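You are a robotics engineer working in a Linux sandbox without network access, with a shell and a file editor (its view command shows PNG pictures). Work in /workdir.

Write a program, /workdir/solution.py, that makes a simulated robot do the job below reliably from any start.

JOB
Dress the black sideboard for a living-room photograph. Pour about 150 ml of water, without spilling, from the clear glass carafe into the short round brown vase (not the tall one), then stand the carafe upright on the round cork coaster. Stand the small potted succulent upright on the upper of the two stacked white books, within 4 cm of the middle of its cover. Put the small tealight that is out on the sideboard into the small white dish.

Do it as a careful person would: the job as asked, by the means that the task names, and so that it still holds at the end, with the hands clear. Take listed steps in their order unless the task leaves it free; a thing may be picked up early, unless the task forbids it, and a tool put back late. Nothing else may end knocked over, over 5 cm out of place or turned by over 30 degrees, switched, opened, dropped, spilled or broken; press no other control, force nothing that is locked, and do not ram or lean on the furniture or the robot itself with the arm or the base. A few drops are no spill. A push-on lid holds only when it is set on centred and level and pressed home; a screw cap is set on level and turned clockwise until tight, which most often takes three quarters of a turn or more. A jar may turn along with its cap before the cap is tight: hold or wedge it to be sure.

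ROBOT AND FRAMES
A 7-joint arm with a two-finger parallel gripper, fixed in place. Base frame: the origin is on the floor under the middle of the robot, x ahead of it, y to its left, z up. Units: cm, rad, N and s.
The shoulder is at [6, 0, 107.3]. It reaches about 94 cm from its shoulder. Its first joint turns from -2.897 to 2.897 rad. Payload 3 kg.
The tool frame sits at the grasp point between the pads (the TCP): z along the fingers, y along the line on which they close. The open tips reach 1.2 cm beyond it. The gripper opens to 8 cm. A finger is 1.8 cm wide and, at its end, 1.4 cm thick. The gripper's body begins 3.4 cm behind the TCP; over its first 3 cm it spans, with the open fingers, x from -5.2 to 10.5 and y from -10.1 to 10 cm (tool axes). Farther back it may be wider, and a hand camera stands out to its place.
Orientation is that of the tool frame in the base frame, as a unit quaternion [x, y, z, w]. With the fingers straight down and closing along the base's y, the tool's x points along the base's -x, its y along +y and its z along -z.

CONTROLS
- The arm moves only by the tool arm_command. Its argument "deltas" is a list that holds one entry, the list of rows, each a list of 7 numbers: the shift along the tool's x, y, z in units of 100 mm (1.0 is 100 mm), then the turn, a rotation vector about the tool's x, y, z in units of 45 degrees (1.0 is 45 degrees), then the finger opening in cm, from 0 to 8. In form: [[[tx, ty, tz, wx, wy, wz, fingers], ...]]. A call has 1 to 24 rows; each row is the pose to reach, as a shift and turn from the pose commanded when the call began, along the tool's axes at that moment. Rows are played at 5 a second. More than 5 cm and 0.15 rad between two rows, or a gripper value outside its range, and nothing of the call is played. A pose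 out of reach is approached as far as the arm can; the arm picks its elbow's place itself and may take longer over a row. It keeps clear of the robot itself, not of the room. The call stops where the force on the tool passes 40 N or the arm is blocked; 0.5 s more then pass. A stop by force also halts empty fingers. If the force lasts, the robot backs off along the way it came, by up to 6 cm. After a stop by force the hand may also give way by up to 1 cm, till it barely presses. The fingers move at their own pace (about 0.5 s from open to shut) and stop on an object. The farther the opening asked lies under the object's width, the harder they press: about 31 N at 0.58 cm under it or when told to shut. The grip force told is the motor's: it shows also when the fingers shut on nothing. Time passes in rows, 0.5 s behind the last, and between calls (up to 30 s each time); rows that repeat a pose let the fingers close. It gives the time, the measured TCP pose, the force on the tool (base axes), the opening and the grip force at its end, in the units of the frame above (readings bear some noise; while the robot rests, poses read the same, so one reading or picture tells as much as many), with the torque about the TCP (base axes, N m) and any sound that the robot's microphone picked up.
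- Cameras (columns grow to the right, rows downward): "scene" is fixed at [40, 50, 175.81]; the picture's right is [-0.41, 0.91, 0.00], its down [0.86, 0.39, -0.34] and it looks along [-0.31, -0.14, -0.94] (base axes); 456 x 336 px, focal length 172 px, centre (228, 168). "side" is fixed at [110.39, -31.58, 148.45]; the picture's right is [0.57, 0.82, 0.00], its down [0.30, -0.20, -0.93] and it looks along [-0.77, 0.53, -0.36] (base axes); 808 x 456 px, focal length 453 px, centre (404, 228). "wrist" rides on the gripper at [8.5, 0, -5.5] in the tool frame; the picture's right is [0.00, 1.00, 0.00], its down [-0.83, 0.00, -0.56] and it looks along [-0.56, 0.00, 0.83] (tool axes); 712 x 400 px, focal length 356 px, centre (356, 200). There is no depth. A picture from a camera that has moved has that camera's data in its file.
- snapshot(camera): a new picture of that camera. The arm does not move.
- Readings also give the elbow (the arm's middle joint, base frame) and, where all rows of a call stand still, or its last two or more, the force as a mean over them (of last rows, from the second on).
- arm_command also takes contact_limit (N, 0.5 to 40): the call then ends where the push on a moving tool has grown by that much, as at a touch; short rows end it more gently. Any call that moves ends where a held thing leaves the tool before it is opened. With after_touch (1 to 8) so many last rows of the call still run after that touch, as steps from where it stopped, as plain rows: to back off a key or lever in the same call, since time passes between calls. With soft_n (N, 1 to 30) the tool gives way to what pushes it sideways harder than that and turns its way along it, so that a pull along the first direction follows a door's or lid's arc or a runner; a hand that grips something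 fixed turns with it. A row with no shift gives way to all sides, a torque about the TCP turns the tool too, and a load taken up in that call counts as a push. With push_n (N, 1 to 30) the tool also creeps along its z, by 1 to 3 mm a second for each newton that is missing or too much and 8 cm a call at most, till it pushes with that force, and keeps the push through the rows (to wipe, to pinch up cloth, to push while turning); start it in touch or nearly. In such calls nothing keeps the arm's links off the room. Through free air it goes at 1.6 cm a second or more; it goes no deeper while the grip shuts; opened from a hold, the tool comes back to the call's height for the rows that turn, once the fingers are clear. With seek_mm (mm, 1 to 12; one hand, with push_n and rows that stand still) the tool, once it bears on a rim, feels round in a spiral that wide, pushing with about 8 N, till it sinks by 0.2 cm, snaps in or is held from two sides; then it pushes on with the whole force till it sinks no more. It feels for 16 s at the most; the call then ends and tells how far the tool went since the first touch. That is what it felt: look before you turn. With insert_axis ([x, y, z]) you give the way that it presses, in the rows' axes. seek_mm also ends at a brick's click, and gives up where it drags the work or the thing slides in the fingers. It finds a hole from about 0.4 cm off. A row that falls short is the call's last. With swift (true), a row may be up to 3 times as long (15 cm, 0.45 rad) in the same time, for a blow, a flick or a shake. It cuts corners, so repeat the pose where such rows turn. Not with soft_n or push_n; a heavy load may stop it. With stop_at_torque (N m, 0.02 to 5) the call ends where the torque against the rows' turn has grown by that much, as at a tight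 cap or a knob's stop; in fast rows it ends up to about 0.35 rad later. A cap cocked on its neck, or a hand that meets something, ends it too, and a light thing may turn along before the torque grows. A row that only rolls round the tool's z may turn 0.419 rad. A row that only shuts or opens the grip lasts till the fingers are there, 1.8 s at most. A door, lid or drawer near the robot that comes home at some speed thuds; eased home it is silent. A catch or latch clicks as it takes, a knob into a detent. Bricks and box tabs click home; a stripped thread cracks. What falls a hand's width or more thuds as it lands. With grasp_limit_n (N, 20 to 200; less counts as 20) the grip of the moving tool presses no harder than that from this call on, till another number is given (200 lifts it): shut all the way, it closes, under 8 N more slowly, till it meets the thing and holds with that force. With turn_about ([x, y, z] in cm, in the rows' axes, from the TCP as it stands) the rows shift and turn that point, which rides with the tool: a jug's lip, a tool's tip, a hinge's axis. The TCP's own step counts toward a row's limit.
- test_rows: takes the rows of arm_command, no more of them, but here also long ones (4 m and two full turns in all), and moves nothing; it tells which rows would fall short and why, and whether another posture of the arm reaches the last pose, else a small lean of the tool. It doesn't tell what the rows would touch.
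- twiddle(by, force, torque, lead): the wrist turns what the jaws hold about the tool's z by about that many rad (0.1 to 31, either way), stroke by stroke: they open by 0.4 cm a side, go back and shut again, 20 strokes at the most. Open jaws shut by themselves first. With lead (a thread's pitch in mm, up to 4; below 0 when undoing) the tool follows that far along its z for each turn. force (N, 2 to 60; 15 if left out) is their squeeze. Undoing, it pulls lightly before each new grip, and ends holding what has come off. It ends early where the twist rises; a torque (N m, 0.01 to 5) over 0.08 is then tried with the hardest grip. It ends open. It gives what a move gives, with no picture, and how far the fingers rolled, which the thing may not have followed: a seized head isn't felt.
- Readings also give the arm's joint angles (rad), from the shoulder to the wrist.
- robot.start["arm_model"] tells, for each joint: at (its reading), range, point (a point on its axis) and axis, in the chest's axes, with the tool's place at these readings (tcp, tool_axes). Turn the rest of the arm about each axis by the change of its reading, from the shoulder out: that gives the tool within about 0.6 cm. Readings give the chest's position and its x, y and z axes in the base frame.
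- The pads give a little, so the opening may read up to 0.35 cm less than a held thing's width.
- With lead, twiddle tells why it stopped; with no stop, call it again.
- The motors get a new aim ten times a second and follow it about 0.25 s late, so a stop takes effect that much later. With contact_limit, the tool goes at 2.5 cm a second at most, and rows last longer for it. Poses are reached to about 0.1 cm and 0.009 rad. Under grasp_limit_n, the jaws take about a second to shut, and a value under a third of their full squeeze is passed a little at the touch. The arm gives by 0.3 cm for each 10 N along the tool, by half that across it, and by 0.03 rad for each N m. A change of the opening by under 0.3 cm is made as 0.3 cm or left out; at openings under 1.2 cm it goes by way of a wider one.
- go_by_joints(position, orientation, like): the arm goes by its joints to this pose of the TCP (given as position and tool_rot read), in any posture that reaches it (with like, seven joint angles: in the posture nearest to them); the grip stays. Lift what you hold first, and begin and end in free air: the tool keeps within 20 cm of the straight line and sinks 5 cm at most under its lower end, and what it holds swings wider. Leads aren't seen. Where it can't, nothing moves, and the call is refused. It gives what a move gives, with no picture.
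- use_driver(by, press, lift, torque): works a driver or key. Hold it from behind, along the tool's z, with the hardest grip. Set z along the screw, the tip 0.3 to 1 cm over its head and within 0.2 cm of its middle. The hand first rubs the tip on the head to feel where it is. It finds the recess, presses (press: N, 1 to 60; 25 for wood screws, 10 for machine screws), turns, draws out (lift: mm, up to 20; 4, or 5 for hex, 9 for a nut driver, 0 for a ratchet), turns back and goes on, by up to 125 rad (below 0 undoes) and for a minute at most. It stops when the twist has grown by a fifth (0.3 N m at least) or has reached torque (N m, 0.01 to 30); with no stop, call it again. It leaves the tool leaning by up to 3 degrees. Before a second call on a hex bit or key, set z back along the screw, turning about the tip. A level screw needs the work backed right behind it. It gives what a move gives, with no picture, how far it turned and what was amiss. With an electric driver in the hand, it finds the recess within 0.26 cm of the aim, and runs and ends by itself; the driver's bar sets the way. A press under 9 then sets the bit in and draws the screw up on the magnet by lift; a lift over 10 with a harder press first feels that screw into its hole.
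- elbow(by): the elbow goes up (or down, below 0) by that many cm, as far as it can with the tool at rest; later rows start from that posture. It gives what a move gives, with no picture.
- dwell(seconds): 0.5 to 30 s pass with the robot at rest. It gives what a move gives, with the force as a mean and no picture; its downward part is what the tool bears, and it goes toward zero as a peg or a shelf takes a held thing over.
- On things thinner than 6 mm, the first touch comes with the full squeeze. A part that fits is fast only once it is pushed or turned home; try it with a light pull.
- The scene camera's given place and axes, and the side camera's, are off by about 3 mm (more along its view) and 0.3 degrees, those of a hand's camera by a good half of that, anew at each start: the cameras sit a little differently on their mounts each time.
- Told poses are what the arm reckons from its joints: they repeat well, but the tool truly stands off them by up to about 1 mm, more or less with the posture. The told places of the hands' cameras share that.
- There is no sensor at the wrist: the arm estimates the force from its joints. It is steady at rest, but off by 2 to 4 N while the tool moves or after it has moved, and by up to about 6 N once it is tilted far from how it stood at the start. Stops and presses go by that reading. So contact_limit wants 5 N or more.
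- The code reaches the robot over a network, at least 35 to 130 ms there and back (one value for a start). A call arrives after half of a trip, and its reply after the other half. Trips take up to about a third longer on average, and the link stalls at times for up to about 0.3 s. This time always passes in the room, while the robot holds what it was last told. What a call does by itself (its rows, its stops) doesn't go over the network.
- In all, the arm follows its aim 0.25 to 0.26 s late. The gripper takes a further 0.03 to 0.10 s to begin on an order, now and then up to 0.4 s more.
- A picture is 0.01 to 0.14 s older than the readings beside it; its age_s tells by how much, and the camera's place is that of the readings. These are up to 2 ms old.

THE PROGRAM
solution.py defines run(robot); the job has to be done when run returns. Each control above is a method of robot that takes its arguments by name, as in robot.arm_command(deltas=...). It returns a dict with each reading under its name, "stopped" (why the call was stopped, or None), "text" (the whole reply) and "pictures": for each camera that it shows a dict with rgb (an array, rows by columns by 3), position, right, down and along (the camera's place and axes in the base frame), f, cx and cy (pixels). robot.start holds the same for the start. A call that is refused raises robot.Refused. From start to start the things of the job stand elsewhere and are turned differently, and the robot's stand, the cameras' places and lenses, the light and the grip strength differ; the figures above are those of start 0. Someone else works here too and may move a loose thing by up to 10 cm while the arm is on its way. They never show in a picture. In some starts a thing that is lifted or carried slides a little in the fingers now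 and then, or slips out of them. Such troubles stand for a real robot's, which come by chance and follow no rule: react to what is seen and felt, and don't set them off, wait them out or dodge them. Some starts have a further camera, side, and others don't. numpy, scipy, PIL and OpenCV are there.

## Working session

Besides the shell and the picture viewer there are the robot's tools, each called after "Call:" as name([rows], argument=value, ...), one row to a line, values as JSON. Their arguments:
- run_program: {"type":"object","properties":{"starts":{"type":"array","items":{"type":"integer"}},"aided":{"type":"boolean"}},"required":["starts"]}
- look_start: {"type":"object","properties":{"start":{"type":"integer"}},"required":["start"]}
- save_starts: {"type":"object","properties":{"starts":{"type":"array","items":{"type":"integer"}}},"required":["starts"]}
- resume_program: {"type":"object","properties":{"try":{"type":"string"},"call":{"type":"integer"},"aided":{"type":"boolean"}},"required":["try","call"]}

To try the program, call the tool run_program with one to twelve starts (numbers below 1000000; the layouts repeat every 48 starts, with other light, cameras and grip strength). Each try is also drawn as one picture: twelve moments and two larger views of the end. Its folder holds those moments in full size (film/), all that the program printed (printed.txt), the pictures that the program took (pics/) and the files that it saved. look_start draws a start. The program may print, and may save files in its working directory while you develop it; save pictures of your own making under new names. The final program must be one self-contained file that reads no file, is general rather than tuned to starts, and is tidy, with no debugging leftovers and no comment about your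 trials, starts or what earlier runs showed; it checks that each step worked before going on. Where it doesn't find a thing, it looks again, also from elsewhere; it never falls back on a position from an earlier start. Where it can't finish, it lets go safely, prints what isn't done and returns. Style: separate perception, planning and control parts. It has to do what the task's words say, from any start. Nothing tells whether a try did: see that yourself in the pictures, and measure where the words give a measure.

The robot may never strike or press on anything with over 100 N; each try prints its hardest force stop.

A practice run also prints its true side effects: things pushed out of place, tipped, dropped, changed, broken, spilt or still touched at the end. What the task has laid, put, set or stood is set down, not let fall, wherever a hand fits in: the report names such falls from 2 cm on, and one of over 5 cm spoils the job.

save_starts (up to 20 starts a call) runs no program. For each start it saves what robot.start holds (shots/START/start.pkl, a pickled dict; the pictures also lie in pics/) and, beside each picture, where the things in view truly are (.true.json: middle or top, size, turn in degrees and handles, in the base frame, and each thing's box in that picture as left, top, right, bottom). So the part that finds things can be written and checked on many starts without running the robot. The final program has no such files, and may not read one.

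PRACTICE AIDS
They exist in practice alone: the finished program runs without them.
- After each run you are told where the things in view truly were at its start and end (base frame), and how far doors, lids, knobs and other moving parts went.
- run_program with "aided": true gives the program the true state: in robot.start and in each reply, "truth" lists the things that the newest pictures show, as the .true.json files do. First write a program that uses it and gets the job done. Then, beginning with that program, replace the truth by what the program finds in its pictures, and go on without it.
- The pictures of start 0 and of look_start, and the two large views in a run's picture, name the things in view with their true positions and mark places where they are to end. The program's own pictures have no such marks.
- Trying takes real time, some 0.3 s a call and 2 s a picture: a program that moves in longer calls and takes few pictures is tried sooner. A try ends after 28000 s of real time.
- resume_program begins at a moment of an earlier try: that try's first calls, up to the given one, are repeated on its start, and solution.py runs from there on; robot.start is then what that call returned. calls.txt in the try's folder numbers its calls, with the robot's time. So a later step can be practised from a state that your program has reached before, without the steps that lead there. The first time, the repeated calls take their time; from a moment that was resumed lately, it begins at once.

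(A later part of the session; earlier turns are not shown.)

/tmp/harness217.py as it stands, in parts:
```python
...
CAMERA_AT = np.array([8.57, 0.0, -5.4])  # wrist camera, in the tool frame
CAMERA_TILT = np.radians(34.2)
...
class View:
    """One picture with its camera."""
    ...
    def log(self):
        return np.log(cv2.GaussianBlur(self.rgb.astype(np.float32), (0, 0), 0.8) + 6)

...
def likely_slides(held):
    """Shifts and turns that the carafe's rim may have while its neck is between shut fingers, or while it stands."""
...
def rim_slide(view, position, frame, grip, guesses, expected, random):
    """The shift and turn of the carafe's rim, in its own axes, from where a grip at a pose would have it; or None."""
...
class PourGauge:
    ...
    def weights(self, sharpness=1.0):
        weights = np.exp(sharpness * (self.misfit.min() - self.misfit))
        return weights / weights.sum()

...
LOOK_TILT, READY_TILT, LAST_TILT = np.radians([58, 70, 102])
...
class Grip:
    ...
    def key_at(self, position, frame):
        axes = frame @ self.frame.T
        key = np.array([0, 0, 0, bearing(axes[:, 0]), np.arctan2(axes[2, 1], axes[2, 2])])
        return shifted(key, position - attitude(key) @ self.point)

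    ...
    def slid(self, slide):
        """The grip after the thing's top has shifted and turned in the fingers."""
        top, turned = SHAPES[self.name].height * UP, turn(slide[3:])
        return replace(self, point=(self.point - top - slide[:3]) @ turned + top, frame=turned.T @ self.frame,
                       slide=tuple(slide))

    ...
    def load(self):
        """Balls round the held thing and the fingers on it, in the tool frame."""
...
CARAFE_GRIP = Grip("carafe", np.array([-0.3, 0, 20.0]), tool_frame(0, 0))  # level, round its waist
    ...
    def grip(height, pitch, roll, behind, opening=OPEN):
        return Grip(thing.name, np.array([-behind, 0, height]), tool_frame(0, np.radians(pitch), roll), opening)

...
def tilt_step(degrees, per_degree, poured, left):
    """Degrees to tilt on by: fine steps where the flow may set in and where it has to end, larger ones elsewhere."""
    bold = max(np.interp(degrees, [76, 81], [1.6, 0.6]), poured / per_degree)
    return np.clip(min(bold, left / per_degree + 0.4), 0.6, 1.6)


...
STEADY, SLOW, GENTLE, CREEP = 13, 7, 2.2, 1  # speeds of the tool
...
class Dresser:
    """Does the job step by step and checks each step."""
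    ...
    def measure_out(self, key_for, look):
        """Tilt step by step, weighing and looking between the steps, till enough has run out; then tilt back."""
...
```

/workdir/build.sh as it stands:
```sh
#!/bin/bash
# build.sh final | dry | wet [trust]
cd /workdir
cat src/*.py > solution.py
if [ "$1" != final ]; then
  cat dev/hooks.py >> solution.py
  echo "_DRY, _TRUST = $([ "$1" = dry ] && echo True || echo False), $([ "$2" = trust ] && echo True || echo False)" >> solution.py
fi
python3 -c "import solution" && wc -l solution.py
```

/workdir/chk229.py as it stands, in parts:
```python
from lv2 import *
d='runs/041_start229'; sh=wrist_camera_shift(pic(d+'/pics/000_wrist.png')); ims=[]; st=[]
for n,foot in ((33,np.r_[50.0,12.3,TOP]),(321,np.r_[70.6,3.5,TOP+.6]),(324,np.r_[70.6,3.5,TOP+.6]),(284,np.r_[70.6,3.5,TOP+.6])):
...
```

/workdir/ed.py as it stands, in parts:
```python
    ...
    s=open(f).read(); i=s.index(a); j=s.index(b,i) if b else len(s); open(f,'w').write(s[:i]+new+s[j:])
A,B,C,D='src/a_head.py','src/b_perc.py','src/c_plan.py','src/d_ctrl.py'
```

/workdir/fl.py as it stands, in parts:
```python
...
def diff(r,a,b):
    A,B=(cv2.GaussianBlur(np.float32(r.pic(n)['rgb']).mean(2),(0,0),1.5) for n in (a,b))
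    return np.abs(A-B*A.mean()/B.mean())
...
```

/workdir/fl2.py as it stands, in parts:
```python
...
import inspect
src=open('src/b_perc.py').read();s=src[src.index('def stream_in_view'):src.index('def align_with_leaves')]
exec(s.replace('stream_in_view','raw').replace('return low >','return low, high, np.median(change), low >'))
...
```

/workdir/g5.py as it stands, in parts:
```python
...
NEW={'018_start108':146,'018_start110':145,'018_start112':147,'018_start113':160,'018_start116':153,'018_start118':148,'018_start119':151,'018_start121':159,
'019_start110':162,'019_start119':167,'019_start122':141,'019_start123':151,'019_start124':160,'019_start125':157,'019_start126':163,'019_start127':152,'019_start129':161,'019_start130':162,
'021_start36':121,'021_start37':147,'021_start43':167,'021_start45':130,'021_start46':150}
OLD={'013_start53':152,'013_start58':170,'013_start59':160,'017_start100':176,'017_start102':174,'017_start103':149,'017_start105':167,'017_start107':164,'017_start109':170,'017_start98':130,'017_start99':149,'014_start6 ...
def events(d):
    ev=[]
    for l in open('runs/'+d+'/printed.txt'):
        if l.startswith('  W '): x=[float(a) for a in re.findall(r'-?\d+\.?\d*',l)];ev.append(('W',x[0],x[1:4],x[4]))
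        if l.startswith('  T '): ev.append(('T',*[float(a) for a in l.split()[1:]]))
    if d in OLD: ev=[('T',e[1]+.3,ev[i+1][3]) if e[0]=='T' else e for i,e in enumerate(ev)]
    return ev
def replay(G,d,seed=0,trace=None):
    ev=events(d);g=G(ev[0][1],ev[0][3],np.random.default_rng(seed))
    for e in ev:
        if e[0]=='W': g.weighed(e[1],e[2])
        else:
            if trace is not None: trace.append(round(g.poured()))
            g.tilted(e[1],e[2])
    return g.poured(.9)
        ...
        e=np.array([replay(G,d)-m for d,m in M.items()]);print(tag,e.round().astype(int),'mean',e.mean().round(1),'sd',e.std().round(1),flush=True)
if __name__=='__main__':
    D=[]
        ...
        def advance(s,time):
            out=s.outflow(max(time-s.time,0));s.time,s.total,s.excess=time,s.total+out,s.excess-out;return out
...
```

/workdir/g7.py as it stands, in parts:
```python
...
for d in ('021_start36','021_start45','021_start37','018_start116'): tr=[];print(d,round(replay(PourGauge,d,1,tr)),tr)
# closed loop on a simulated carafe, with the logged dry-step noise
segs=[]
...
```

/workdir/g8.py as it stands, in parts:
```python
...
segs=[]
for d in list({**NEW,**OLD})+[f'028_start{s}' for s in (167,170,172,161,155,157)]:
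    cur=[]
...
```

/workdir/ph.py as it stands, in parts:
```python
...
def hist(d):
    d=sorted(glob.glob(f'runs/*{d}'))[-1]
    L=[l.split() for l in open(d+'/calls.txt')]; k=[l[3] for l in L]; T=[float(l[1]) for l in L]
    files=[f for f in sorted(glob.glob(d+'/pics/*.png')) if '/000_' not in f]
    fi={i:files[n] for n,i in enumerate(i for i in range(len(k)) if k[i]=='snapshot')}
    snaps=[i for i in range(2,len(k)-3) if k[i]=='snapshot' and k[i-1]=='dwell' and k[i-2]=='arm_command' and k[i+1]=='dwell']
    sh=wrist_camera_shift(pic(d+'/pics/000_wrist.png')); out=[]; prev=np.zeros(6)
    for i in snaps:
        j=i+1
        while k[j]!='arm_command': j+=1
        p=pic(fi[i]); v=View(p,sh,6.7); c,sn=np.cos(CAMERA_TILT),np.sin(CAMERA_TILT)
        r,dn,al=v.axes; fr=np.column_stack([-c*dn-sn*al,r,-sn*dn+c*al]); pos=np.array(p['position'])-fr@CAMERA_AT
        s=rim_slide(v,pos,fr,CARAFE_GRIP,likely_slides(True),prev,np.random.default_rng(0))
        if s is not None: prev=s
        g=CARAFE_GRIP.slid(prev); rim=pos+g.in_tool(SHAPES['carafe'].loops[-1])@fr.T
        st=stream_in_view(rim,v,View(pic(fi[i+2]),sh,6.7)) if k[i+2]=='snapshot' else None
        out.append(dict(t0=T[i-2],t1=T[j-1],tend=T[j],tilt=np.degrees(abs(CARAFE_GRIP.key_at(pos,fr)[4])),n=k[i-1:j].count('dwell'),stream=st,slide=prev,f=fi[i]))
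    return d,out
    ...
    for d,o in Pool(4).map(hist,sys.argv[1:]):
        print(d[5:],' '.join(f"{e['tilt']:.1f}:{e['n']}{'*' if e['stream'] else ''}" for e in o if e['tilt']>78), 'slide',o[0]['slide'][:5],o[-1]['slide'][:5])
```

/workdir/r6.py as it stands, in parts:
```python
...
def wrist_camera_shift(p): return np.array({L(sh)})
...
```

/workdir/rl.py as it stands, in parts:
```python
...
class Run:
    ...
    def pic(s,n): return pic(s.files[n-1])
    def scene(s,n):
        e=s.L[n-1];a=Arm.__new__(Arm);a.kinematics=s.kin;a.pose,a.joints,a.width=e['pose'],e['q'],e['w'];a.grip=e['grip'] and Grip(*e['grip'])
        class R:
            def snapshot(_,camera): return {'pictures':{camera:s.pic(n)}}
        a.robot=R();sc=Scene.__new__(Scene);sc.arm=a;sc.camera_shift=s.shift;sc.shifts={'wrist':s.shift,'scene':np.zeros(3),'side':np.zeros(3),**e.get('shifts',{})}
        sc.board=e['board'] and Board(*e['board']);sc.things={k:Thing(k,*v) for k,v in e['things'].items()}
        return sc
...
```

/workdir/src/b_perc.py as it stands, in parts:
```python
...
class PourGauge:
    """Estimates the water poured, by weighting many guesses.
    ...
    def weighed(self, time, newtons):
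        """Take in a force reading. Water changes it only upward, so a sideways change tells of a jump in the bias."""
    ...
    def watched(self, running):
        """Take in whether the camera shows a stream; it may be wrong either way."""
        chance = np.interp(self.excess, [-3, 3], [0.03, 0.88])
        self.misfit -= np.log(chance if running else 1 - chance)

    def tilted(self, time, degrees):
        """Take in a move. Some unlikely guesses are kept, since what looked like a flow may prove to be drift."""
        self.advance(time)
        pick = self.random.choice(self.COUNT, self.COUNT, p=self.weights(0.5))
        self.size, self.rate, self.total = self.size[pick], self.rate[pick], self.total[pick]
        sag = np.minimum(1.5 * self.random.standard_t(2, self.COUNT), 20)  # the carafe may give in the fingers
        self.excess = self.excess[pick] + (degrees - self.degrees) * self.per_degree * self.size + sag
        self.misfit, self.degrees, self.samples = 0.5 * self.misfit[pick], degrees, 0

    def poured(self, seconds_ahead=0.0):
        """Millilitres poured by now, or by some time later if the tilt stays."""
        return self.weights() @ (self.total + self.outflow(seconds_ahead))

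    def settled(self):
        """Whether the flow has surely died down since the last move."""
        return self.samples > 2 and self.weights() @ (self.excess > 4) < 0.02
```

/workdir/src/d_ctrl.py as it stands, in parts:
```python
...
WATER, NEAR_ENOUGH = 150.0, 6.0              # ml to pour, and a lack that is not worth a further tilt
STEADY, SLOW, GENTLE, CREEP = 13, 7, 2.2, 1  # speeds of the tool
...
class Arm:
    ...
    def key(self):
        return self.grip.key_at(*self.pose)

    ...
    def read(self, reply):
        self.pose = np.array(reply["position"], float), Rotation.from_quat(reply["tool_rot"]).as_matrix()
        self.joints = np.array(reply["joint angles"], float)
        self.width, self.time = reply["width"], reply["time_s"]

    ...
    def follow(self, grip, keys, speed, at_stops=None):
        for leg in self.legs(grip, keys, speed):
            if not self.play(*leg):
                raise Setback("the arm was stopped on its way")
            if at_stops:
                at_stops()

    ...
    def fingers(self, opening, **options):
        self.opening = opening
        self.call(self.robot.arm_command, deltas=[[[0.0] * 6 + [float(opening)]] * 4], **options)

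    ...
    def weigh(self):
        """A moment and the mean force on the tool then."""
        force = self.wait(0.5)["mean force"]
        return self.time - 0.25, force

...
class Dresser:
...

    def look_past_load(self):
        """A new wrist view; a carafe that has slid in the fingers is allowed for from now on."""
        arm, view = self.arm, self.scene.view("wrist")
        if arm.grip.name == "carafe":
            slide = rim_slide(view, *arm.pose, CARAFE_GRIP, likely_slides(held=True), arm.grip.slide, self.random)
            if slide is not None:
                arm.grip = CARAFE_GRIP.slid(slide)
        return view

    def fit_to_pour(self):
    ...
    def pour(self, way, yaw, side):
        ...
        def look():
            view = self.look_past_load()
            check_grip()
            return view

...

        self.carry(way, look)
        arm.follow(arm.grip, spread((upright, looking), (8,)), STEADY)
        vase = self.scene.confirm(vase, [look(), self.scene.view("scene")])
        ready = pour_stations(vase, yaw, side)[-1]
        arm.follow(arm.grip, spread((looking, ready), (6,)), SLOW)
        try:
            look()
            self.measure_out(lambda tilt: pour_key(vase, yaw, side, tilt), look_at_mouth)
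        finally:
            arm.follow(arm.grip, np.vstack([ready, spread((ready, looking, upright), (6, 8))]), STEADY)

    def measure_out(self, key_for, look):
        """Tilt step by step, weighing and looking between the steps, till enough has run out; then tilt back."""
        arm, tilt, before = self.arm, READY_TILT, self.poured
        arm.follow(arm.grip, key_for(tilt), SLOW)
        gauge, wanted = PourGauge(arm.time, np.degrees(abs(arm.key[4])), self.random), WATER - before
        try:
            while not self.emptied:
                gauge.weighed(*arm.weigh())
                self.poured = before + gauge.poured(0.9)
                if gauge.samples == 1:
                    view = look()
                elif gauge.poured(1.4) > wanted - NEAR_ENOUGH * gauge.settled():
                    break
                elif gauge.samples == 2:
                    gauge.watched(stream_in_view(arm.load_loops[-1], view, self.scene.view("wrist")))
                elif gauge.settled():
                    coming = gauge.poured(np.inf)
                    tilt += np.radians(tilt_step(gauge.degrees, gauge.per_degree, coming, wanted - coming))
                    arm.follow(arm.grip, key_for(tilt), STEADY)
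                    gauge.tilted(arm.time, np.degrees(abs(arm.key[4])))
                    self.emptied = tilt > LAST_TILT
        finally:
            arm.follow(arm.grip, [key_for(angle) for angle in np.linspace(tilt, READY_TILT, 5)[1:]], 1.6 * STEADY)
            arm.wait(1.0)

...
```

```bash
cd /workdir && export OMP_NUM_THREADS=1 OPENBLAS_NUM_THREADS=1; cat > h1.py <<'E'
# rim places along the recorded pours
from g5 import *
from multiprocessing import Pool
DS=list(NEW)+[f'028_start{s}' for s in (167,170,172,161,155,157)]
def one(d):
    r=Run('runs/'+d); ev=events(d); Ts=[e for e in ev if e[0]=='T']; out={}; prev=None
    for e in Ts[-8:]:
        ns=[n for n,l in enumerate(r.L,1) if l['cam']=='wrist' and e[1]<l['t']<e[1]+4 and l['phase']=='measure_out']
        if not ns: continue
        l=r.L[ns[0]-1]; v=View(r.pic(ns[0]),r.shift,l['w'])
        s=rim_slide(v,*l['pose'],CARAFE_GRIP,likely_slides(True),np.zeros(6) if prev is None else prev,np.random.default_rng(0))
        if s is not None: prev=s
        out[e[1]]=s
    return d,out
if __name__=='__main__':
    res=dict(Pool(2).map(one,DS)); pickle.dump(res,open('h1.pkl','wb'))
    class Stiff(PourGauge):
        def tilted(self,time,degrees):
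            self.advance(time)
            pick = self.random.choice(self.COUNT, self.COUNT, p=self.weights(0.5))
            self.size, self.rate, self.total = self.size[pick], self.rate[pick], self.total[pick]
            self.excess = self.excess[pick] + (degrees - self.degrees) * self.per_degree * self.size + self.random.normal(0,1.5,self.COUNT)
            self.misfit, self.degrees, self.samples = 0.5 * self.misfit[pick], degrees, 0
    for d,o in res.items():
        S=[s for s in o.values() if s is not None]
        print(d,'band',NEW.get(d),'now',round(replay(PourGauge,d)),'stiff',round(replay(Stiff,d)),'dy',np.round(100*np.diff([s[1] for s in S])).astype(int).tolist(),'dz',np.round(100*np.diff([s[2] for s in S])).astype(int).tolist())
E
time python3 h1.py
```

```text
018_start108 band 146 now 142 stiff 141 dy [9, -2, -1, -2, 1, -2, 2] dz [1, -3, 2, 5, -5, 1, 0]
018_start110 band 145 now 149 stiff 151 dy [0, 2, -3, -3, 3, 1, -3] dz [1, 0, 0, 3, -2, -1, 2]
018_start112 band 147 now 147 stiff 147 dy [-2, 1, 3, -2, 0, 3, 2] dz [0, 1, -3, 3, 0, 2, -1]
018_start113 band 160 now 160 stiff 161 dy [-1, 1, -3, 1, -2, 0, -1] dz [-3, 0, 2, 0, 0, -5, 7]
018_start116 band 153 now 144 stiff 144 dy [-2, 6, -3, 1, 2, -5, 4] dz [1, 3, 2, 0, 2, 1, 0]
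018_start118 band 148 now 150 stiff 152 dy [2, -2, 1, -2, 2, -5, 5] dz [2, -5, 3, 4, -1, 0, 1]
018_start119 band 151 now 142 stiff 143 dy [-3, 2, 2, -2, 1, -1, -1] dz [-1, 1, 0, -2, 3, -2, 0]
018_start121 band 159 now 157 stiff 157 dy [1, 2, 3, -3, 1, 1, 0] dz [1, 3, 2, -1, 2, 0, -2]
019_start110 band 162 now 161 stiff 162 dy [3, 0, 2, 0, -1, -3, 4] dz [2, 3, 2, -3, 4, -2, 1]
019_start119 band 167 now 150 stiff 152 dy [2, 1, -4, 1, 1, -1, -2] dz [-2, -3, 1, -2, 2, 3, -2]
019_start122 band 141 now 143 stiff 143 dy [-2, 5, -1, -1, -1, -2, -1] dz [0, 2, -3, 3, -2, 2, 4]
019_start123 band 151 now 156 stiff 156 dy [1, 4, -4, 0, 1, 1, -2] dz [4, -5, 1, 3, 0, 0, 2]
019_start124 band 160 now 131 stiff 129 dy [-2, 1, -1, -2, -1, 3, -4] dz [1, -3, 4, 2, -2, 2, -3]
019_start125 band 157 now 152 stiff 153 dy [0, -3, 4, 1, -1, -2, 2] dz [4, 2, -1, 1, -1, 1, 1]
019_start126 band 163 now 151 stiff 150 dy [0, 2, 2, -3, 0, -2, 4] dz [-1, -2, 6, -6, 2, 3, 1]
019_start127 band 152 now 152 stiff 161 dy [2, 2, -1, 0, -6, 5, -1] dz [0, 3, 1, 1, -3, 1, 2]
019_start129 band 161 now 166 stiff 173 dy [-3, 1, -7, -5, 5, -3, 4] dz [1, -1, 1, -5, 3, -1, 1]
019_start130 band 162 now 170 stiff 167 dy [0, 2, 2, 1, -4, 2, -1] dz [1, 2, 0, 1, 1, -2, 2]
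021_start36 band 121 now 129 stiff 128 dy [1, -5, 3, 0, 0, -1, -2] dz [-1, -2, -3, 5, -3, 1, 1]
021_start37 band 147 now 147 stiff 147 dy [4, 0, -1, 1, -3, 3, -3] dz [1, 1, 0, -3, 3, -2, -1]
021_start43 band 167 now 151 stiff 152 dy [-2, 4, -3, 2, 0, 0, 1] dz [-2, 2, 4, -2, 2, -3, 0]
021_start45 band 130 now 118 stiff 117 dy [-3, 0, -2, -1, 0, 1, -1] dz [1, -3, 3, 2, 1, 1, -2]
021_start46 band 150 now 145 stiff 145 dy [-1, 1, -2, 0, -1, 1, -2] dz [-1, 0, 6, -3, -2, 4, 1]
028_start167 band None now 156 stiff 158 dy [1, -3, 3, 0, 0, 1, -1] dz [2, -1, -1, 3, -1, 2, -2]
028_start170 band None now 165 stiff 168 dy [3, -3, 1, -2, 1, -1, -2] dz [3, 3, -1, 0, 0, 1, 3]
028_start172 band None now 153 stiff 155 dy [5, -4, 4, -4, 3, 2, -5] dz [-5, 9, -1, -3, -3, 4, -1]
028_start161 band None now 161 stiff 160 dy [-1, -1, 2, 2, -2, 0, -2] dz [-1, 3, 1, -4, 5, -5, 3]
028_start155 band None now 153 stiff 153 dy [1, -3, 2, -1, 1, -3, 4] dz [1, -2, 0, 3, -1, 1, 2]
028_start157 band None now 158 stiff 157 dy [1, -1, -2, -1, 2, 2, 1] dz [0, -4, 4, 0, -1, 1, -1]
real	1m7.654s
user	1m45.927s
sys	0m9.916s
```

```bash
cd /workdir && export OMP_NUM_THREADS=1 OPENBLAS_NUM_THREADS=1; cat > h2.py <<'E'
from g5 import *
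DS=list(NEW)+[f'028_start{s}' for s in (167,170,172,161,155,157)]+[f'022_start{s}' for s in (144,145,146,147)]
a,b=[],[]
for d in DS:
    ev=events(d)
    for i,e in enumerate(ev):
        if e[0]=='T':
            w=[]
            for f in ev[i+1:]:
                if f[0]=='T': break
                w.append(f[3])
            if w: a.append(w[0]-e[2]); b.append(w[-1]-w[0])
for x in (a,b): print(len(x),np.mean(x).round(3),np.std(x).round(3),np.percentile(x,[0,1,5,25,50,75,95,99,100]))
for d in ('019_start124','019_start127','019_start119','021_start43'):
    print(d); cur=None
    for e in events(d):
        if e[0]=='T':
            if cur and cur[0]>80: print('  ',cur[0],cur[1][0][3],np.round(np.diff([w[2][2] for w in cur[1]])/.00981).astype(int).tolist())
            cur=(e[2],[])
        elif cur: cur[1].append(e)
    print('  ',cur[0],cur[1][0][3],np.round(np.diff([w[2][2] for w in cur[1]])/.00981).astype(int).tolist())
E
python3 h2.py; time python3 lv2.py 028_start167 028_start170 028_start172 028_start161 028_start155 028_start157 022_start144 022_start145 022_start146 022_start147
```

```text
420 0.027 0.103 [-0.33 -0.19 -0.08  0.    0.    0.02  0.19  0.46  0.55]
420 0.011 0.04 [-0.15 -0.04  0.    0.    0.    0.    0.11  0.16  0.18]
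019_start124
   81.37 81.37 [-2, 1]
   82.79 82.79 [-3, -1]
   84.35 84.35 [-1, 0]
   85.91 86.02 [0, 1]
   87.58 87.72 [15, 11, 5, 8, 4, 1, 0, 1, 0]
   89.03 89.1 [9, 6, 5, 3, 5, 0, 4, 2, -3]
   90.7 90.84 [14]
019_start127
   81.09 81.15 [1, 0]
   82.62 82.62 [0, 1]
   84.23 84.78 [14, 8, 6, 4, 6, 3, 1, 3, 2, 2, 1]
   85.79 85.7 [10, 4, 3, 2, 0, 1, 2, 4, 0]
   87.48 87.48 [15, 7, 5, 4, 3, 0, 1, -2, -1]
019_start119
   81.37 81.37 [0, 1]
   82.43 82.43 [0, -1]
   84.73 84.73 [-1, 2]
   85.85 85.85 [14, 5, 5, 3, 2, 1, 0, -1]
   87.62 87.62 [13, 9, 6, 3, 2, 2, 8, 0]
   89.08 89.08 [8, 5, 3, 5, 4, 2, 1, 2, -1, 0]
   89.93 90.09 [5]
021_start43
   81.35 81.39 [1, 0]
   82.73 82.63 [2, 2, -1]
   84.59 84.58 [1, 1]
   86.09 86.09 [3, 4, 1, 1, 0]
   87.58 87.58 [17, 6, 4, 5, 3, 4, 0, 0, 2]
   88.85 89.0 [10, 7, 4, 0, 1, 1, 2, -1]
   90.67 90.67 [9, 7, 4, 4, 1, 2, 1, 1]
   91.2 91.2 [3]
028_start167 band 4.19 (2) -> 2.33 (2) drop 1.86 = 161 ml | top drop 1.34 = 116 ml
028_start170 band 3.58 (3) -> 1.64 (5) drop 1.94 = 168 ml | top drop 2.00 = 174 ml
028_start172 band 4.04 (3) -> 2.16 (6) drop 1.87 = 162 ml | top drop 1.49 = 129 ml
028_start161 band 3.89 (7) -> 2.21 (5) drop 1.68 = 146 ml | top drop 1.69 = 146 ml
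028_start155 band 4.71 (2) -> 2.61 (3) drop 2.10 = 182 ml | top drop 1.83 = 158 ml
028_start157 band 3.87 (2) -> 2.13 (5) drop 1.74 = 150 ml | top drop 1.56 = 135 ml
022_start144 band 3.91 (8) -> 2.17 (14) drop 1.74 = 151 ml | top drop 1.77 = 153 ml
022_start145 band 3.96 (3) -> 2.10 (16) drop 1.86 = 161 ml | top drop 1.66 = 144 ml
022_start146 band 4.32 (5) -> 2.47 (14) drop 1.86 = 161 ml | top drop 1.74 = 151 ml
022_start147 band 3.99 (5) -> 2.33 (12) drop 1.66 = 144 ml | top drop 1.75 = 152 ml
real	0m26.239s
user	0m23.795s
sys	0m1.529s
```

```bash
cd /workdir && export OMP_NUM_THREADS=1 OPENBLAS_NUM_THREADS=1; cat > h3.py <<'E'
from ph import *
DS=[d[5:] for d in sorted(glob.glob('runs/041_*')+glob.glob('runs/038_*')+glob.glob('runs/036_*'))]+['034_start215']
res=dict(Pool(2).map(hist,DS)); pickle.dump(res,open('h3.pkl','wb'))
for d,o in res.items():
    S=np.array([e['slide'] for e in o]); D=S-S[0]
    print(d[5:],f"t0 {o[0]['tilt']:.1f}",'yz',np.round(100*np.hypot(D[:,1],D[:,2])).astype(int).tolist(),f'lean sd {np.degrees(S[:,3]).std():.2f}')
E
time python3 h3.py
```

```text
036_start205 t0 70.1 yz [0, 0, 1, 1, 0, 0, 1, 1, 1, 2, 1, 1, 1, 2, 2, 1, 1, 1, 1, 1, 1] lean sd 0.13
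036_start206 t0 73.1 yz [0, 0, 1, 1, 1, 1, 2, 2, 1, 2, 2, 2, 1, 1, 0, 1, 1, 1] lean sd 0.08
036_start207 t0 71.3 yz [0, 1, 0, 0, 2, 2, 2, 1, 2, 2, 2, 1, 1, 1, 1, 1, 2] lean sd 0.07
036_start208 t0 70.6 yz [0, 0, 1, 0, 0, 1, 0, 0, 0, 2, 1, 2, 1, 1, 1, 1] lean sd 0.12
036_start209 t0 72.5 yz [0, 1, 1, 1, 0, 1, 1, 1, 4, 4, 2, 1, 1, 1, 1, 1, 2, 1, 1, 1, 1, 2] lean sd 0.14
036_start210 t0 75.4 yz [0, 2, 4, 6, 6, 6, 6, 6, 6, 6, 5, 5, 5, 5, 5, 6, 5, 6, 6, 5, 5, 6, 6] lean sd 0.34
036_start211 t0 70.5 yz [0, 1, 1, 1, 1, 1, 2, 1, 1, 1, 1, 1, 1, 1, 1, 1, 1, 1, 3, 1, 3, 2, 3] lean sd 0.14
036_start212 t0 72.9 yz [0, 1, 1, 1, 1, 1, 1, 1, 0, 1, 1, 0, 0, 2, 2, 2, 2, 2] lean sd 0.12
036_start213 t0 70.8 yz [0, 0, 0, 0, 1, 0, 1, 1, 1, 1, 1, 1, 2, 2, 3, 1, 2, 2, 3, 3, 3, 1] lean sd 0.16
036_start214 t0 70.8 yz [0, 2, 1, 1, 1, 1, 1, 1, 3, 2, 3, 3, 1, 1, 2, 2] lean sd 0.08
036_start216 t0 71.0 yz [0, 1, 2, 2, 1, 1, 1, 1, 1, 2, 2, 2, 1, 2, 2, 2, 2, 2, 2, 3, 3, 2] lean sd 0.11
036_start217 t0 72.7 yz [0, 1, 0, 1, 4, 1, 2, 0, 0, 1, 2, 2, 3, 3, 3, 3, 3] lean sd 0.16
038_start162 t0 74.6 yz [0, 1, 1, 0, 0, 1, 2, 0, 1, 0, 0, 1, 1, 1, 1, 1, 0, 1, 2, 0] lean sd 0.19
038_start216 t0 71.3 yz [0, 1, 1, 2, 1, 1, 1, 1, 2, 2, 1, 2, 2, 2, 2, 2, 2, 1, 2, 2, 2, 1, 2] lean sd 0.17
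038_start217 t0 72.1 yz [0, 1, 0, 0, 1, 1, 1, 1, 1, 1, 0, 0, 1, 1, 1, 2] lean sd 0.04
041_start218 t0 72.8 yz [0, 1, 1, 1, 1, 0, 0, 0, 0, 0, 29, 29, 29, 28, 28, 28, 29, 30, 28, 30, 31, 30] lean sd 0.71
041_start219 t0 70.3 yz [0, 0, 0, 1, 1, 1, 1, 1, 1, 1, 1, 0, 1, 1, 1, 1, 2, 2, 2, 1, 2] lean sd 0.16
041_start220 t0 70.1 yz [0, 1, 1, 0, 2, 2, 1, 2, 1, 1, 1, 1, 2, 3, 2, 0, 3, 2, 1] lean sd 0.13
041_start223 t0 73.9 yz [0, 1, 1, 1, 1, 1, 1, 1, 0, 0, 0, 1, 1, 1, 1, 0, 1] lean sd 0.06
041_start224 t0 70.8 yz [0, 2, 2, 1, 0, 2, 1, 2, 2, 2, 2, 3, 2, 2, 2, 3] lean sd 0.11
041_start225 t0 71.1 yz [0, 1, 1, 2, 0, 2, 1, 2, 1, 2, 2, 2, 1, 2, 2, 3, 1, 3, 3, 2] lean sd 0.10
041_start227 t0 69.9 yz [0, 1, 1, 1, 1, 1, 1, 1, 1, 1, 1, 1, 1, 1, 1, 1, 1, 1] lean sd 0.12
041_start228 t0 72.6 yz [0, 0, 1, 1, 0, 0, 0, 1, 1, 1, 1, 1, 1, 1, 1, 1, 2, 2, 2] lean sd 0.12
041_start229 t0 70.2 yz [0, 1, 0, 0, 0, 1, 0, 1, 1, 1, 1, 1, 0, 1, 1, 0, 1, 0, 1, 1] lean sd 0.13
041_start230 t0 71.4 yz [0, 2, 2, 0, 2, 1, 1, 1, 1, 1, 2, 2, 2, 2, 2, 1, 1, 2, 2, 1, 0] lean sd 0.17
041_start231 t0 69.9 yz [0, 0, 1, 1, 2, 1, 1, 1, 1, 1, 1, 0, 2, 1, 1, 1, 1, 1, 1, 1, 1] lean sd 0.10
041_start232 t0 71.7 yz [0, 0, 0, 1, 1, 2, 1, 1, 1, 1, 1, 1, 2, 1, 1, 1, 1, 1, 1] lean sd 0.13
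034_start215 t0 70.1 yz [0, 1, 0, 1, 0, 46, 44, 47, 47, 46, 45, 46, 48, 47, 47, 46, 46, 46, 47, 46, 46, 46, 46, 46, 47] lean sd 1.20
real	2m42.438s
user	4m20.595s
sys	0m25.541s
```

```bash
cd /workdir && export OMP_NUM_THREADS=1 OPENBLAS_NUM_THREADS=1; cp -r src src_bak9; python3 - <<'E'
def sub(f,a,b):
    s=open(f).read(); assert s.count(a)==1,(f,a); open(f,'w').write(s.replace(a,b))
sub('src/b_perc.py','''        sag = np.minimum(1.5 * self.random.standard_t(2, self.COUNT), 20)  # the carafe may give in the fingers
        self.excess = self.excess[pick] + (degrees - self.degrees) * self.per_degree * self.size + sag
        self.misfit, self.degrees, self.samples = 0.5 * self.misfit[pick], degrees, 0
''','''        self.excess, self.misfit, self.samples = self.excess[pick], 0.5 * self.misfit[pick], 0
        self.rests_at(degrees)

    def rests_at(self, degrees, slid=False):
        """Take in the carafe's tilt, which is less sure if it has just slid in the fingers."""
        change = self.random.normal(degrees - self.degrees, 0.6 if slid else 0.05, self.COUNT)
        self.excess, self.degrees = self.excess + change * self.per_degree * self.size, degrees
''')
sub('src/d_ctrl.py','''    def look_past_load(self):
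        """A new wrist view; a carafe that has slid in the fingers is allowed for from now on."""
        arm, view = self.arm, self.scene.view("wrist")
        if arm.grip.name == "carafe":
            slide = rim_slide(view, *arm.pose, CARAFE_GRIP, likely_slides(held=True), arm.grip.slide, self.random)
            if slide is not None:
                arm.grip = CARAFE_GRIP.slid(slide)
        return view
''','''    def grip_in_view(self, grip, view, least=0.0):
        """The grip on the carafe as a view shows it; the old one unless the rim has shifted by more than `least`."""
        slide = rim_slide(view, *self.arm.pose, CARAFE_GRIP, likely_slides(held=True), grip.slide, self.random)
        return grip if slide is None or np.linalg.norm((slide - grip.slide)[1:3]) <= least else CARAFE_GRIP.slid(slide)

    def look_past_load(self):
        """A new wrist view; a carafe that has slid in the fingers is allowed for from now on."""
        arm, view = self.arm, self.scene.view("wrist")
        if arm.grip.name == "carafe":
            arm.grip = self.grip_in_view(arm.grip, view)
        return view
''')
sub('src/d_ctrl.py','''        arm, tilt, before = self.arm, READY_TILT, self.poured
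        arm.follow(arm.grip, key_for(tilt), SLOW)
        gauge, wanted = PourGauge(arm.time, np.degrees(abs(arm.key[4])), self.random), WATER - before
''','''        arm, seen, tilt, before = self.arm, self.arm.grip, READY_TILT, self.poured

        def degrees():
            return np.degrees(abs(seen.key_at(*arm.pose)[4]))

        arm.follow(arm.grip, key_for(tilt), SLOW)
        gauge, wanted = PourGauge(arm.time, degrees(), self.random), WATER - before
''')
sub('src/d_ctrl.py','''                    view = look()
                elif gauge.poured''','''                    view = look()
                    last, seen = seen, self.grip_in_view(seen, view, least=0.18)
                    gauge.rests_at(degrees(), slid=seen is not last)
                elif gauge.poured''')
sub('src/d_ctrl.py','gauge.tilted(arm.time, np.degrees(abs(arm.key[4])))','gauge.tilted(arm.time, degrees())')
E
cat > h4.py <<'E'
from g5 import *
from multiprocessing import Pool
old={};exec(''.join(open(f).read() for f in sorted(glob.glob('src_bak9/*.py'))),old);Old=old['PourGauge']
DS=list({**NEW,**OLD})+[f'028_start{s}' for s in (167,170,172,161,155,157)]
segs=[]
for d in DS:
    cur=[]
    for e in events(d):
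        if e[0]=='T':
            if len(cur)>1: segs.append(np.diff(cur,axis=0))
            cur=[]
        elif e[3]<81.6: cur.append(e[2])
later=np.vstack([s[1:] for s in segs])
PourGauge.COUNT=Old.COUNT=10000
def loop(G,seed,eye='good',sag=0,when=40,gain=1,lo=82,drift=0):
    R=np.random.default_rng(seed);Q=np.random.default_rng(seed+1)
    on,k,rate=R.uniform(lo,87),R.normal(.97,.025),.3*R.lognormal(0,.12);cap=lambda a:-k*(31*(a-87)-.65*(a-87)**2)
    t,cmd,tot,V=0,70.,0,cap(on);true=m=70.;g=G(0,70.,Q);b=np.zeros(3);nz=[np.zeros(3)]+list(segs[R.integers(len(segs))]);off=known=0;dr=0
    def run(dt):
        nonlocal t,tot,V;o=max(V-cap(true),0)*(1-np.exp(-rate*dt));t+=dt;tot+=o;V-=o
    while cmd<102:
        run(.75 if not g.samples else 1.05);b=b+(nz.pop(0) if nz else later[R.integers(len(later))])+[0,0,dr*.00981];g.weighed(t,b+[0,0,gain*tot*.00981])
        if g.samples==1:
            run(.25)
            if G is not Old:
                run(.45);slid=bool(off and not known)
                if slid: known=off+Q.normal(0,.5)
                g.rests_at(m-known,slid)
            continue
        if g.poured(1.4)>150-6*g.settled(): break
        if g.samples==2: g.watched({'good':V-cap(true)>R.normal(0,3),'blind':False,'always':True}[eye])
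        elif g.settled():
            c=g.poured(np.inf);cmd+=tilt_step(g.degrees,g.per_degree,c,150-c)
            run(.75);m=cmd+R.normal(0,.22)
            if tot>when and cmd>76: off=sag
            true=m+R.normal(0,.05)-off;run(.1);g.tilted(t,m-known-R.uniform(0,.55)*(R.random()<.1));b=R.normal(0,1,3);nz=[np.zeros(3)]+list(segs[R.integers(len(segs))]);dr=R.normal(0,drift)
    run(.9);return tot
def job(a):
    k,n=a;out=''
    for G in (Old,PourGauge):
        x=np.array([loop(G,2*i,**k) for i in range(n)]);out+=f"  {'old' if G is Old else 'new'} {x.mean():.0f} sd {x.std():.1f} {np.percentile(x,[0,2,98,100]).round()}"
    print(str(k).ljust(28),out,flush=True)
if __name__=='__main__':
    Pool(2).map(job,[({},200),(dict(eye='blind'),60),(dict(eye='always'),60),(dict(sag=2.5),50),(dict(sag=2.9,when=-1),50),(dict(gain=.65),50),(dict(drift=2),100),(dict(lo=72),50)],1)
E
time python3 h4.py
```

```text
{'eye': 'blind'}               old 160 sd 13.0 [139. 139. 189. 206.]  new 161 sd 15.2 [137. 141. 193. 234.]
{'eye': 'always'}              old 130 sd 14.4 [100. 101. 156. 167.]  new 137 sd 14.5 [ 84. 104. 156. 165.]
{'sag': 2.5}                   old 152 sd 10.3 [133. 133. 179. 181.]  new 143 sd 8.8 [122. 126. 161. 162.]
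{}                             old 150 sd 8.1 [128. 136. 167. 173.]  new 151 sd 7.0 [133. 138. 168. 175.]
{'sag': 2.9, 'when': -1}       old 162 sd 8.7 [143. 143. 178. 183.]  new 149 sd 6.6 [134. 136. 159. 162.]
{'gain': 0.65}                 old 179 sd 13.5 [153. 157. 204. 213.]  new 165 sd 8.9 [148. 150. 184. 185.]
{'lo': 72}                     old 152 sd 10.4 [133. 137. 180. 180.]  new 152 sd 10.0 [137. 137. 175. 184.]
{'drift': 2}                   old 144 sd 23.5 [ 52. 102. 188. 214.]  new 147 sd 19.3 [ 54. 106. 199. 217.]
real	0m37.474s
user	1m7.491s
sys	0m0.170s
```

```bash
cd /workdir && export OMP_NUM_THREADS=1 OPENBLAS_NUM_THREADS=1; cat > h5.py <<'E'
from h4 import *
res=pickle.load(open('h3.pkl','rb'))
for d,o in res.items(): print(d[5:],' '.join(f"{e['n']}{'*' if e['stream'] else ''}" for e in o))
Pool(2).map(job,[({},500),(dict(eye='blind'),250),(dict(eye='always'),200),(dict(sag=2.5),150),(dict(drift=1),200)],1)
# the real measure_out against recorded pictures and poses, with a simulated carafe
for d in ('runs/034_start215','runs/041_start218','runs/041_start229'):
    o=res[d]; sh=wrist_camera_shift(pic(d+'/pics/000_wrist.png'))
    def pose(e):
        p=pic(e['f']); v=View(p,sh,6.7); c,sn=np.cos(CAMERA_TILT),np.sin(CAMERA_TILT)
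        r,dn,al=v.axes; fr=np.column_stack([-c*dn-sn*al,r,-sn*dn+c*al]); return (np.array(p['position'])-fr@CAMERA_AT,fr),v
    files=[f for f in sorted(glob.glob(d+'/pics/*.png'))]
    true=[e['tilt']-np.degrees(abs(np.median([x['slide'][3] for x in o if abs(x['slide'][2]-e['slide'][2])<.1]))) for e in o]
    first=[i for i,e in enumerate(o) if e['stream']][0]; cap=lambda a:-.97*(31*(a-87)-.65*(a-87)**2)
    class A(Arm):
        def __init__(s): s.i,s.time,s.grip,s.tot,s.V=-1,0.,CARAFE_GRIP.slid(o[0]['slide']),0.,cap(true[first]-.15)
        def run(s,dt): x=max(s.V-cap(true[s.i]),0)*(1-np.exp(-.3*dt)); s.time+=dt; s.tot+=x; s.V-=x
        def follow(s,g,k,speed):
            if speed>STEADY: s.run(.9); s.V=-1e9; return
            s.i=min(s.i+1,len(o)-1); s.pose,s.v=pose(o[s.i]); s.time+=.9
        def wait(s,t): s.run(t+.6); return {'mean force':[0,0,s.tot*.00981+np.random.normal(0,.01)]}
    class S:
        def view(s,c): return View(pic(files[files.index(o[D.arm.i]['f'])+1]),sh,6.7)
    D=Dresser.__new__(Dresser); D.arm,D.scene,D.random,D.poured,D.emptied=A(),S(),np.random.default_rng(3),0.,False
    ra=PourGauge.rests_at; log=[]
    def spy(s,deg,slid=False): ra(s,deg,slid); log.append(f"{deg:.1f}{'!' if slid else ''}")
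    PourGauge.rests_at=spy; t=time.process_time()
    D.measure_out(lambda t:np.zeros(5),lambda:D.arm.v); PourGauge.rests_at=ra
    print(d,'gauge',round(D.poured),'simulated',round(D.arm.tot),'steps',D.arm.i+1,'of',len(o),' '.join(log[::2]),f'cpu/step {(time.process_time()-t)/(D.arm.i+1):.2f}')
E
time python3 h5.py
```

```text
036_start205 3 3 3 3 3 3 3 3 5 3 3 3 3 3 3 3 8* 6* 10* 10* 5*
036_start206 3 3 3 3 3 3 3 3 3 3 3 3 3 8* 7* 9* 10* 2
036_start207 3 3 3 3 3 3 3 3 3 3 3 3 7* 3* 9* 10* 11*
036_start208 3 3 3 3 3 3 3 3 3 3 3 3 8* 8* 10* 11*
036_start209 3 3 3 3 3 3 3 3 3 3 3 3 3 3 3 3 3 3* 8* 9* 9* 7*
036_start210 3 3 3 3 3 3 3 3 3 3 3 3 3 3 3 4 3 3 7* 8* 10* 9* 6*
036_start211 3 3 3 3 3 3 3 3 3 3 3 3 3 3 3 3 3 3 7* 9* 10* 11* 6*
036_start212 3 3 4 3 3 3 4 3 3 3 3 3 3 4* 9* 9* 11* 2
036_start213 3 3 3 3 3 3 3 3 3 3 3 3 3 3 3 3 3 7* 8* 10* 11* 11*
036_start214 3 3 3 3 3 3 3 3 3 3 3 3* 8* 10* 8* 3*
036_start216 3 3 3 3 3 3 3 3 3 3 3 3 3 3 3 3 3 7* 8* 9* 11* 8*
036_start217 3 3 3 3 3 3 3 3 3 3 3 3 8* 7* 10* 11* 4*
038_start162 3 3 3 3 3 3 3 3 3 3 3 3 3 3 4* 6* 6* 8* 9* 8*
038_start216 3 3 3 3 3 3 3 3 3 3 3 3 3 3 3 3 4* 6* 9* 9* 11* 5* 2
038_start217 3 3 3 3 3 3 3 3 3 3 3 3 9* 10* 9* 4*
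041_start218 3 3 3 3 3 3 3 3 3 3 3 3 4 3 3 5* 7* 3* 9* 10* 10* 2
041_start219 3 3 3 3 3 3 3 3 3 3 3 3 3 3 3 3 7* 6* 9* 10* 8*
041_start220 3 3 3 3 3 3 3 3 3 3 3 3 3 3 7* 8* 8* 10* 9*
041_start223 3 3 3 3 3 3 3 3 3 3 3 3 8* 6* 9* 10* 3*
041_start224 3 3 3 3 3 3 3 3 3 3 3 7* 5* 9* 10* 3*
041_start225 3 3 3 3 3 3 3 3 3 3 3 5 3 3 3 7* 6* 9* 10* 2
041_start227 3 3 3 3 3 3 3 3 3 3 3 3 3 8* 6* 11* 10* 2
041_start228 3 3 3 3 3 3 3 3 3 3 3 3 4 4* 6* 9* 9* 11* 5*
041_start229 3 3 3 3 3 3 3 4 3 3 3 3 3 3 4* 8* 7* 10* 9* 3*
041_start230 3 3 3 3 3 3 3 3 3 3 3 3 3 3 3 3 6* 7* 7* 11* 6*
041_start231 3 3 3 3 3 3 3 3 3 3 3 3 3 3 3 6* 5* 9* 11* 10* 2
041_start232 3 3 3 3 3 3 3 3 3 3 3 3 3 3 5* 8* 8* 10* 10*
034_start215 3 3 3 3 3 3 3 3 3 3 3 3 3 3 3 3 3 3 3 3 3* 8* 9* 9* 11*
{'eye': 'blind'}               old 160 sd 15.4 [131. 137. 198. 251.]  new 159 sd 13.1 [135. 140. 193. 234.]
{'eye': 'always'}              old 130 sd 14.8 [ 84. 100. 152. 167.]  new 136 sd 13.9 [ 76. 103. 157. 165.]
{}                             old 150 sd 8.3 [122. 133. 168. 179.]  new 150 sd 7.3 [125. 136. 165. 175.]
{'sag': 2.5}                   old 155 sd 14.9 [123. 132. 182. 229.]  new 143 sd 9.6 [116. 125. 164. 170.]
{'drift': 1}                   old 149 sd 11.8 [107. 127. 170. 185.]  new 150 sd 8.2 [131. 135. 167. 188.]
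runs/034_start215 gauge 151 simulated 152 steps 25 of 25 70.2 71.7 73.2 75.1 76.6 75.1! 76.3 77.5 78.0 78.8 79.3 80.3 80.3 81.3 82.0 82.3 82.8 83.8 84.2 85.0 85.4 85.9 87.0 88.2 90.6 cpu/step 0.54
runs/041_start218 gauge 150 simulated 144 steps 21 of 22 70.1 71.4 73.2 74.8 76.1 77.9 78.8 80.2 81.0 81.1 80.5! 80.8 81.6 82.5 82.7 83.5 84.1 84.4 85.4 86.8 88.1 cpu/step 0.51
runs/041_start229 gauge 150 simulated 149 steps 19 of 20 70.2 72.0 73.4 74.8 76.6 78.4 79.1 80.2 81.4 81.7 82.5 82.8 83.7 84.0 84.7 85.5 86.3 88.0 89.6 cpu/step 0.51
real	1m48.874s
user	2m49.911s
sys	0m3.001s
```

```bash
cd /workdir && ./build.sh final && cp solution.py v/final_v7.py && md5sum solution.py && awk 'length>120' solution.py | wc -l && diff v/final_v6.py solution.py; python3 -m pyflakes solution.py 2>&1 | head; ls -d runs/*start23[3-9] runs/*start24[0-9] 2>/dev/null
```

```text
1832 solution.py
6b5563009e08ac4aecf8c45e0d333f87  solution.py
0
691,693c691,697
<         sag = np.minimum(1.5 * self.random.standard_t(2, self.COUNT), 20)  # the carafe may give in the fingers
<         self.excess = self.excess[pick] + (degrees - self.degrees) * self.per_degree * self.size + sag
<         self.misfit, self.degrees, self.samples = 0.5 * self.misfit[pick], degrees, 0
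---
>         self.excess, self.misfit, self.samples = self.excess[pick], 0.5 * self.misfit[pick], 0
>         self.rests_at(degrees)
> 
>     def rests_at(self, degrees, slid=False):
>         """Take in the carafe's tilt, which is less sure if it has just slid in the fingers."""
>         change = self.random.normal(degrees - self.degrees, 0.6 if slid else 0.05, self.COUNT)
>         self.excess, self.degrees = self.excess + change * self.per_degree * self.size, degrees
1585a1590,1594
>     def grip_in_view(self, grip, view, least=0.0):
>         """The grip on the carafe as a view shows it; the old one unless the rim has shifted by more than `least`."""
>         slide = rim_slide(view, *self.arm.pose, CARAFE_GRIP, likely_slides(held=True), grip.slide, self.random)
>         return grip if slide is None or np.linalg.norm((slide - grip.slide)[1:3]) <= least else CARAFE_GRIP.slid(slide)
> 
1590,1592c1599
<             slide = rim_slide(view, *arm.pose, CARAFE_GRIP, likely_slides(held=True), arm.grip.slide, self.random)
<             if slide is not None:
<                 arm.grip = CARAFE_GRIP.slid(slide)
---
>             arm.grip = self.grip_in_view(arm.grip, view)
1692c1699,1703
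<         arm, tilt, before = self.arm, READY_TILT, self.poured
---
>         arm, seen, tilt, before = self.arm, self.arm.grip, READY_TILT, self.poured
> 
>         def degrees():
>             return np.degrees(abs(seen.key_at(*arm.pose)[4]))
> 
1694c1705
<         gauge, wanted = PourGauge(arm.time, np.degrees(abs(arm.key[4])), self.random), WATER - before
---
>         gauge, wanted = PourGauge(arm.time, degrees(), self.random), WATER - before
1700a1712,1713
>                     last, seen = seen, self.grip_in_view(seen, view, least=0.18)
>                     gauge.rests_at(degrees(), slid=seen is not last)
1709c1722
<                     gauge.tilted(arm.time, np.degrees(abs(arm.key[4])))
---
>                     gauge.tilted(arm.time, degrees())
python3.13: No module named pyflakes
```

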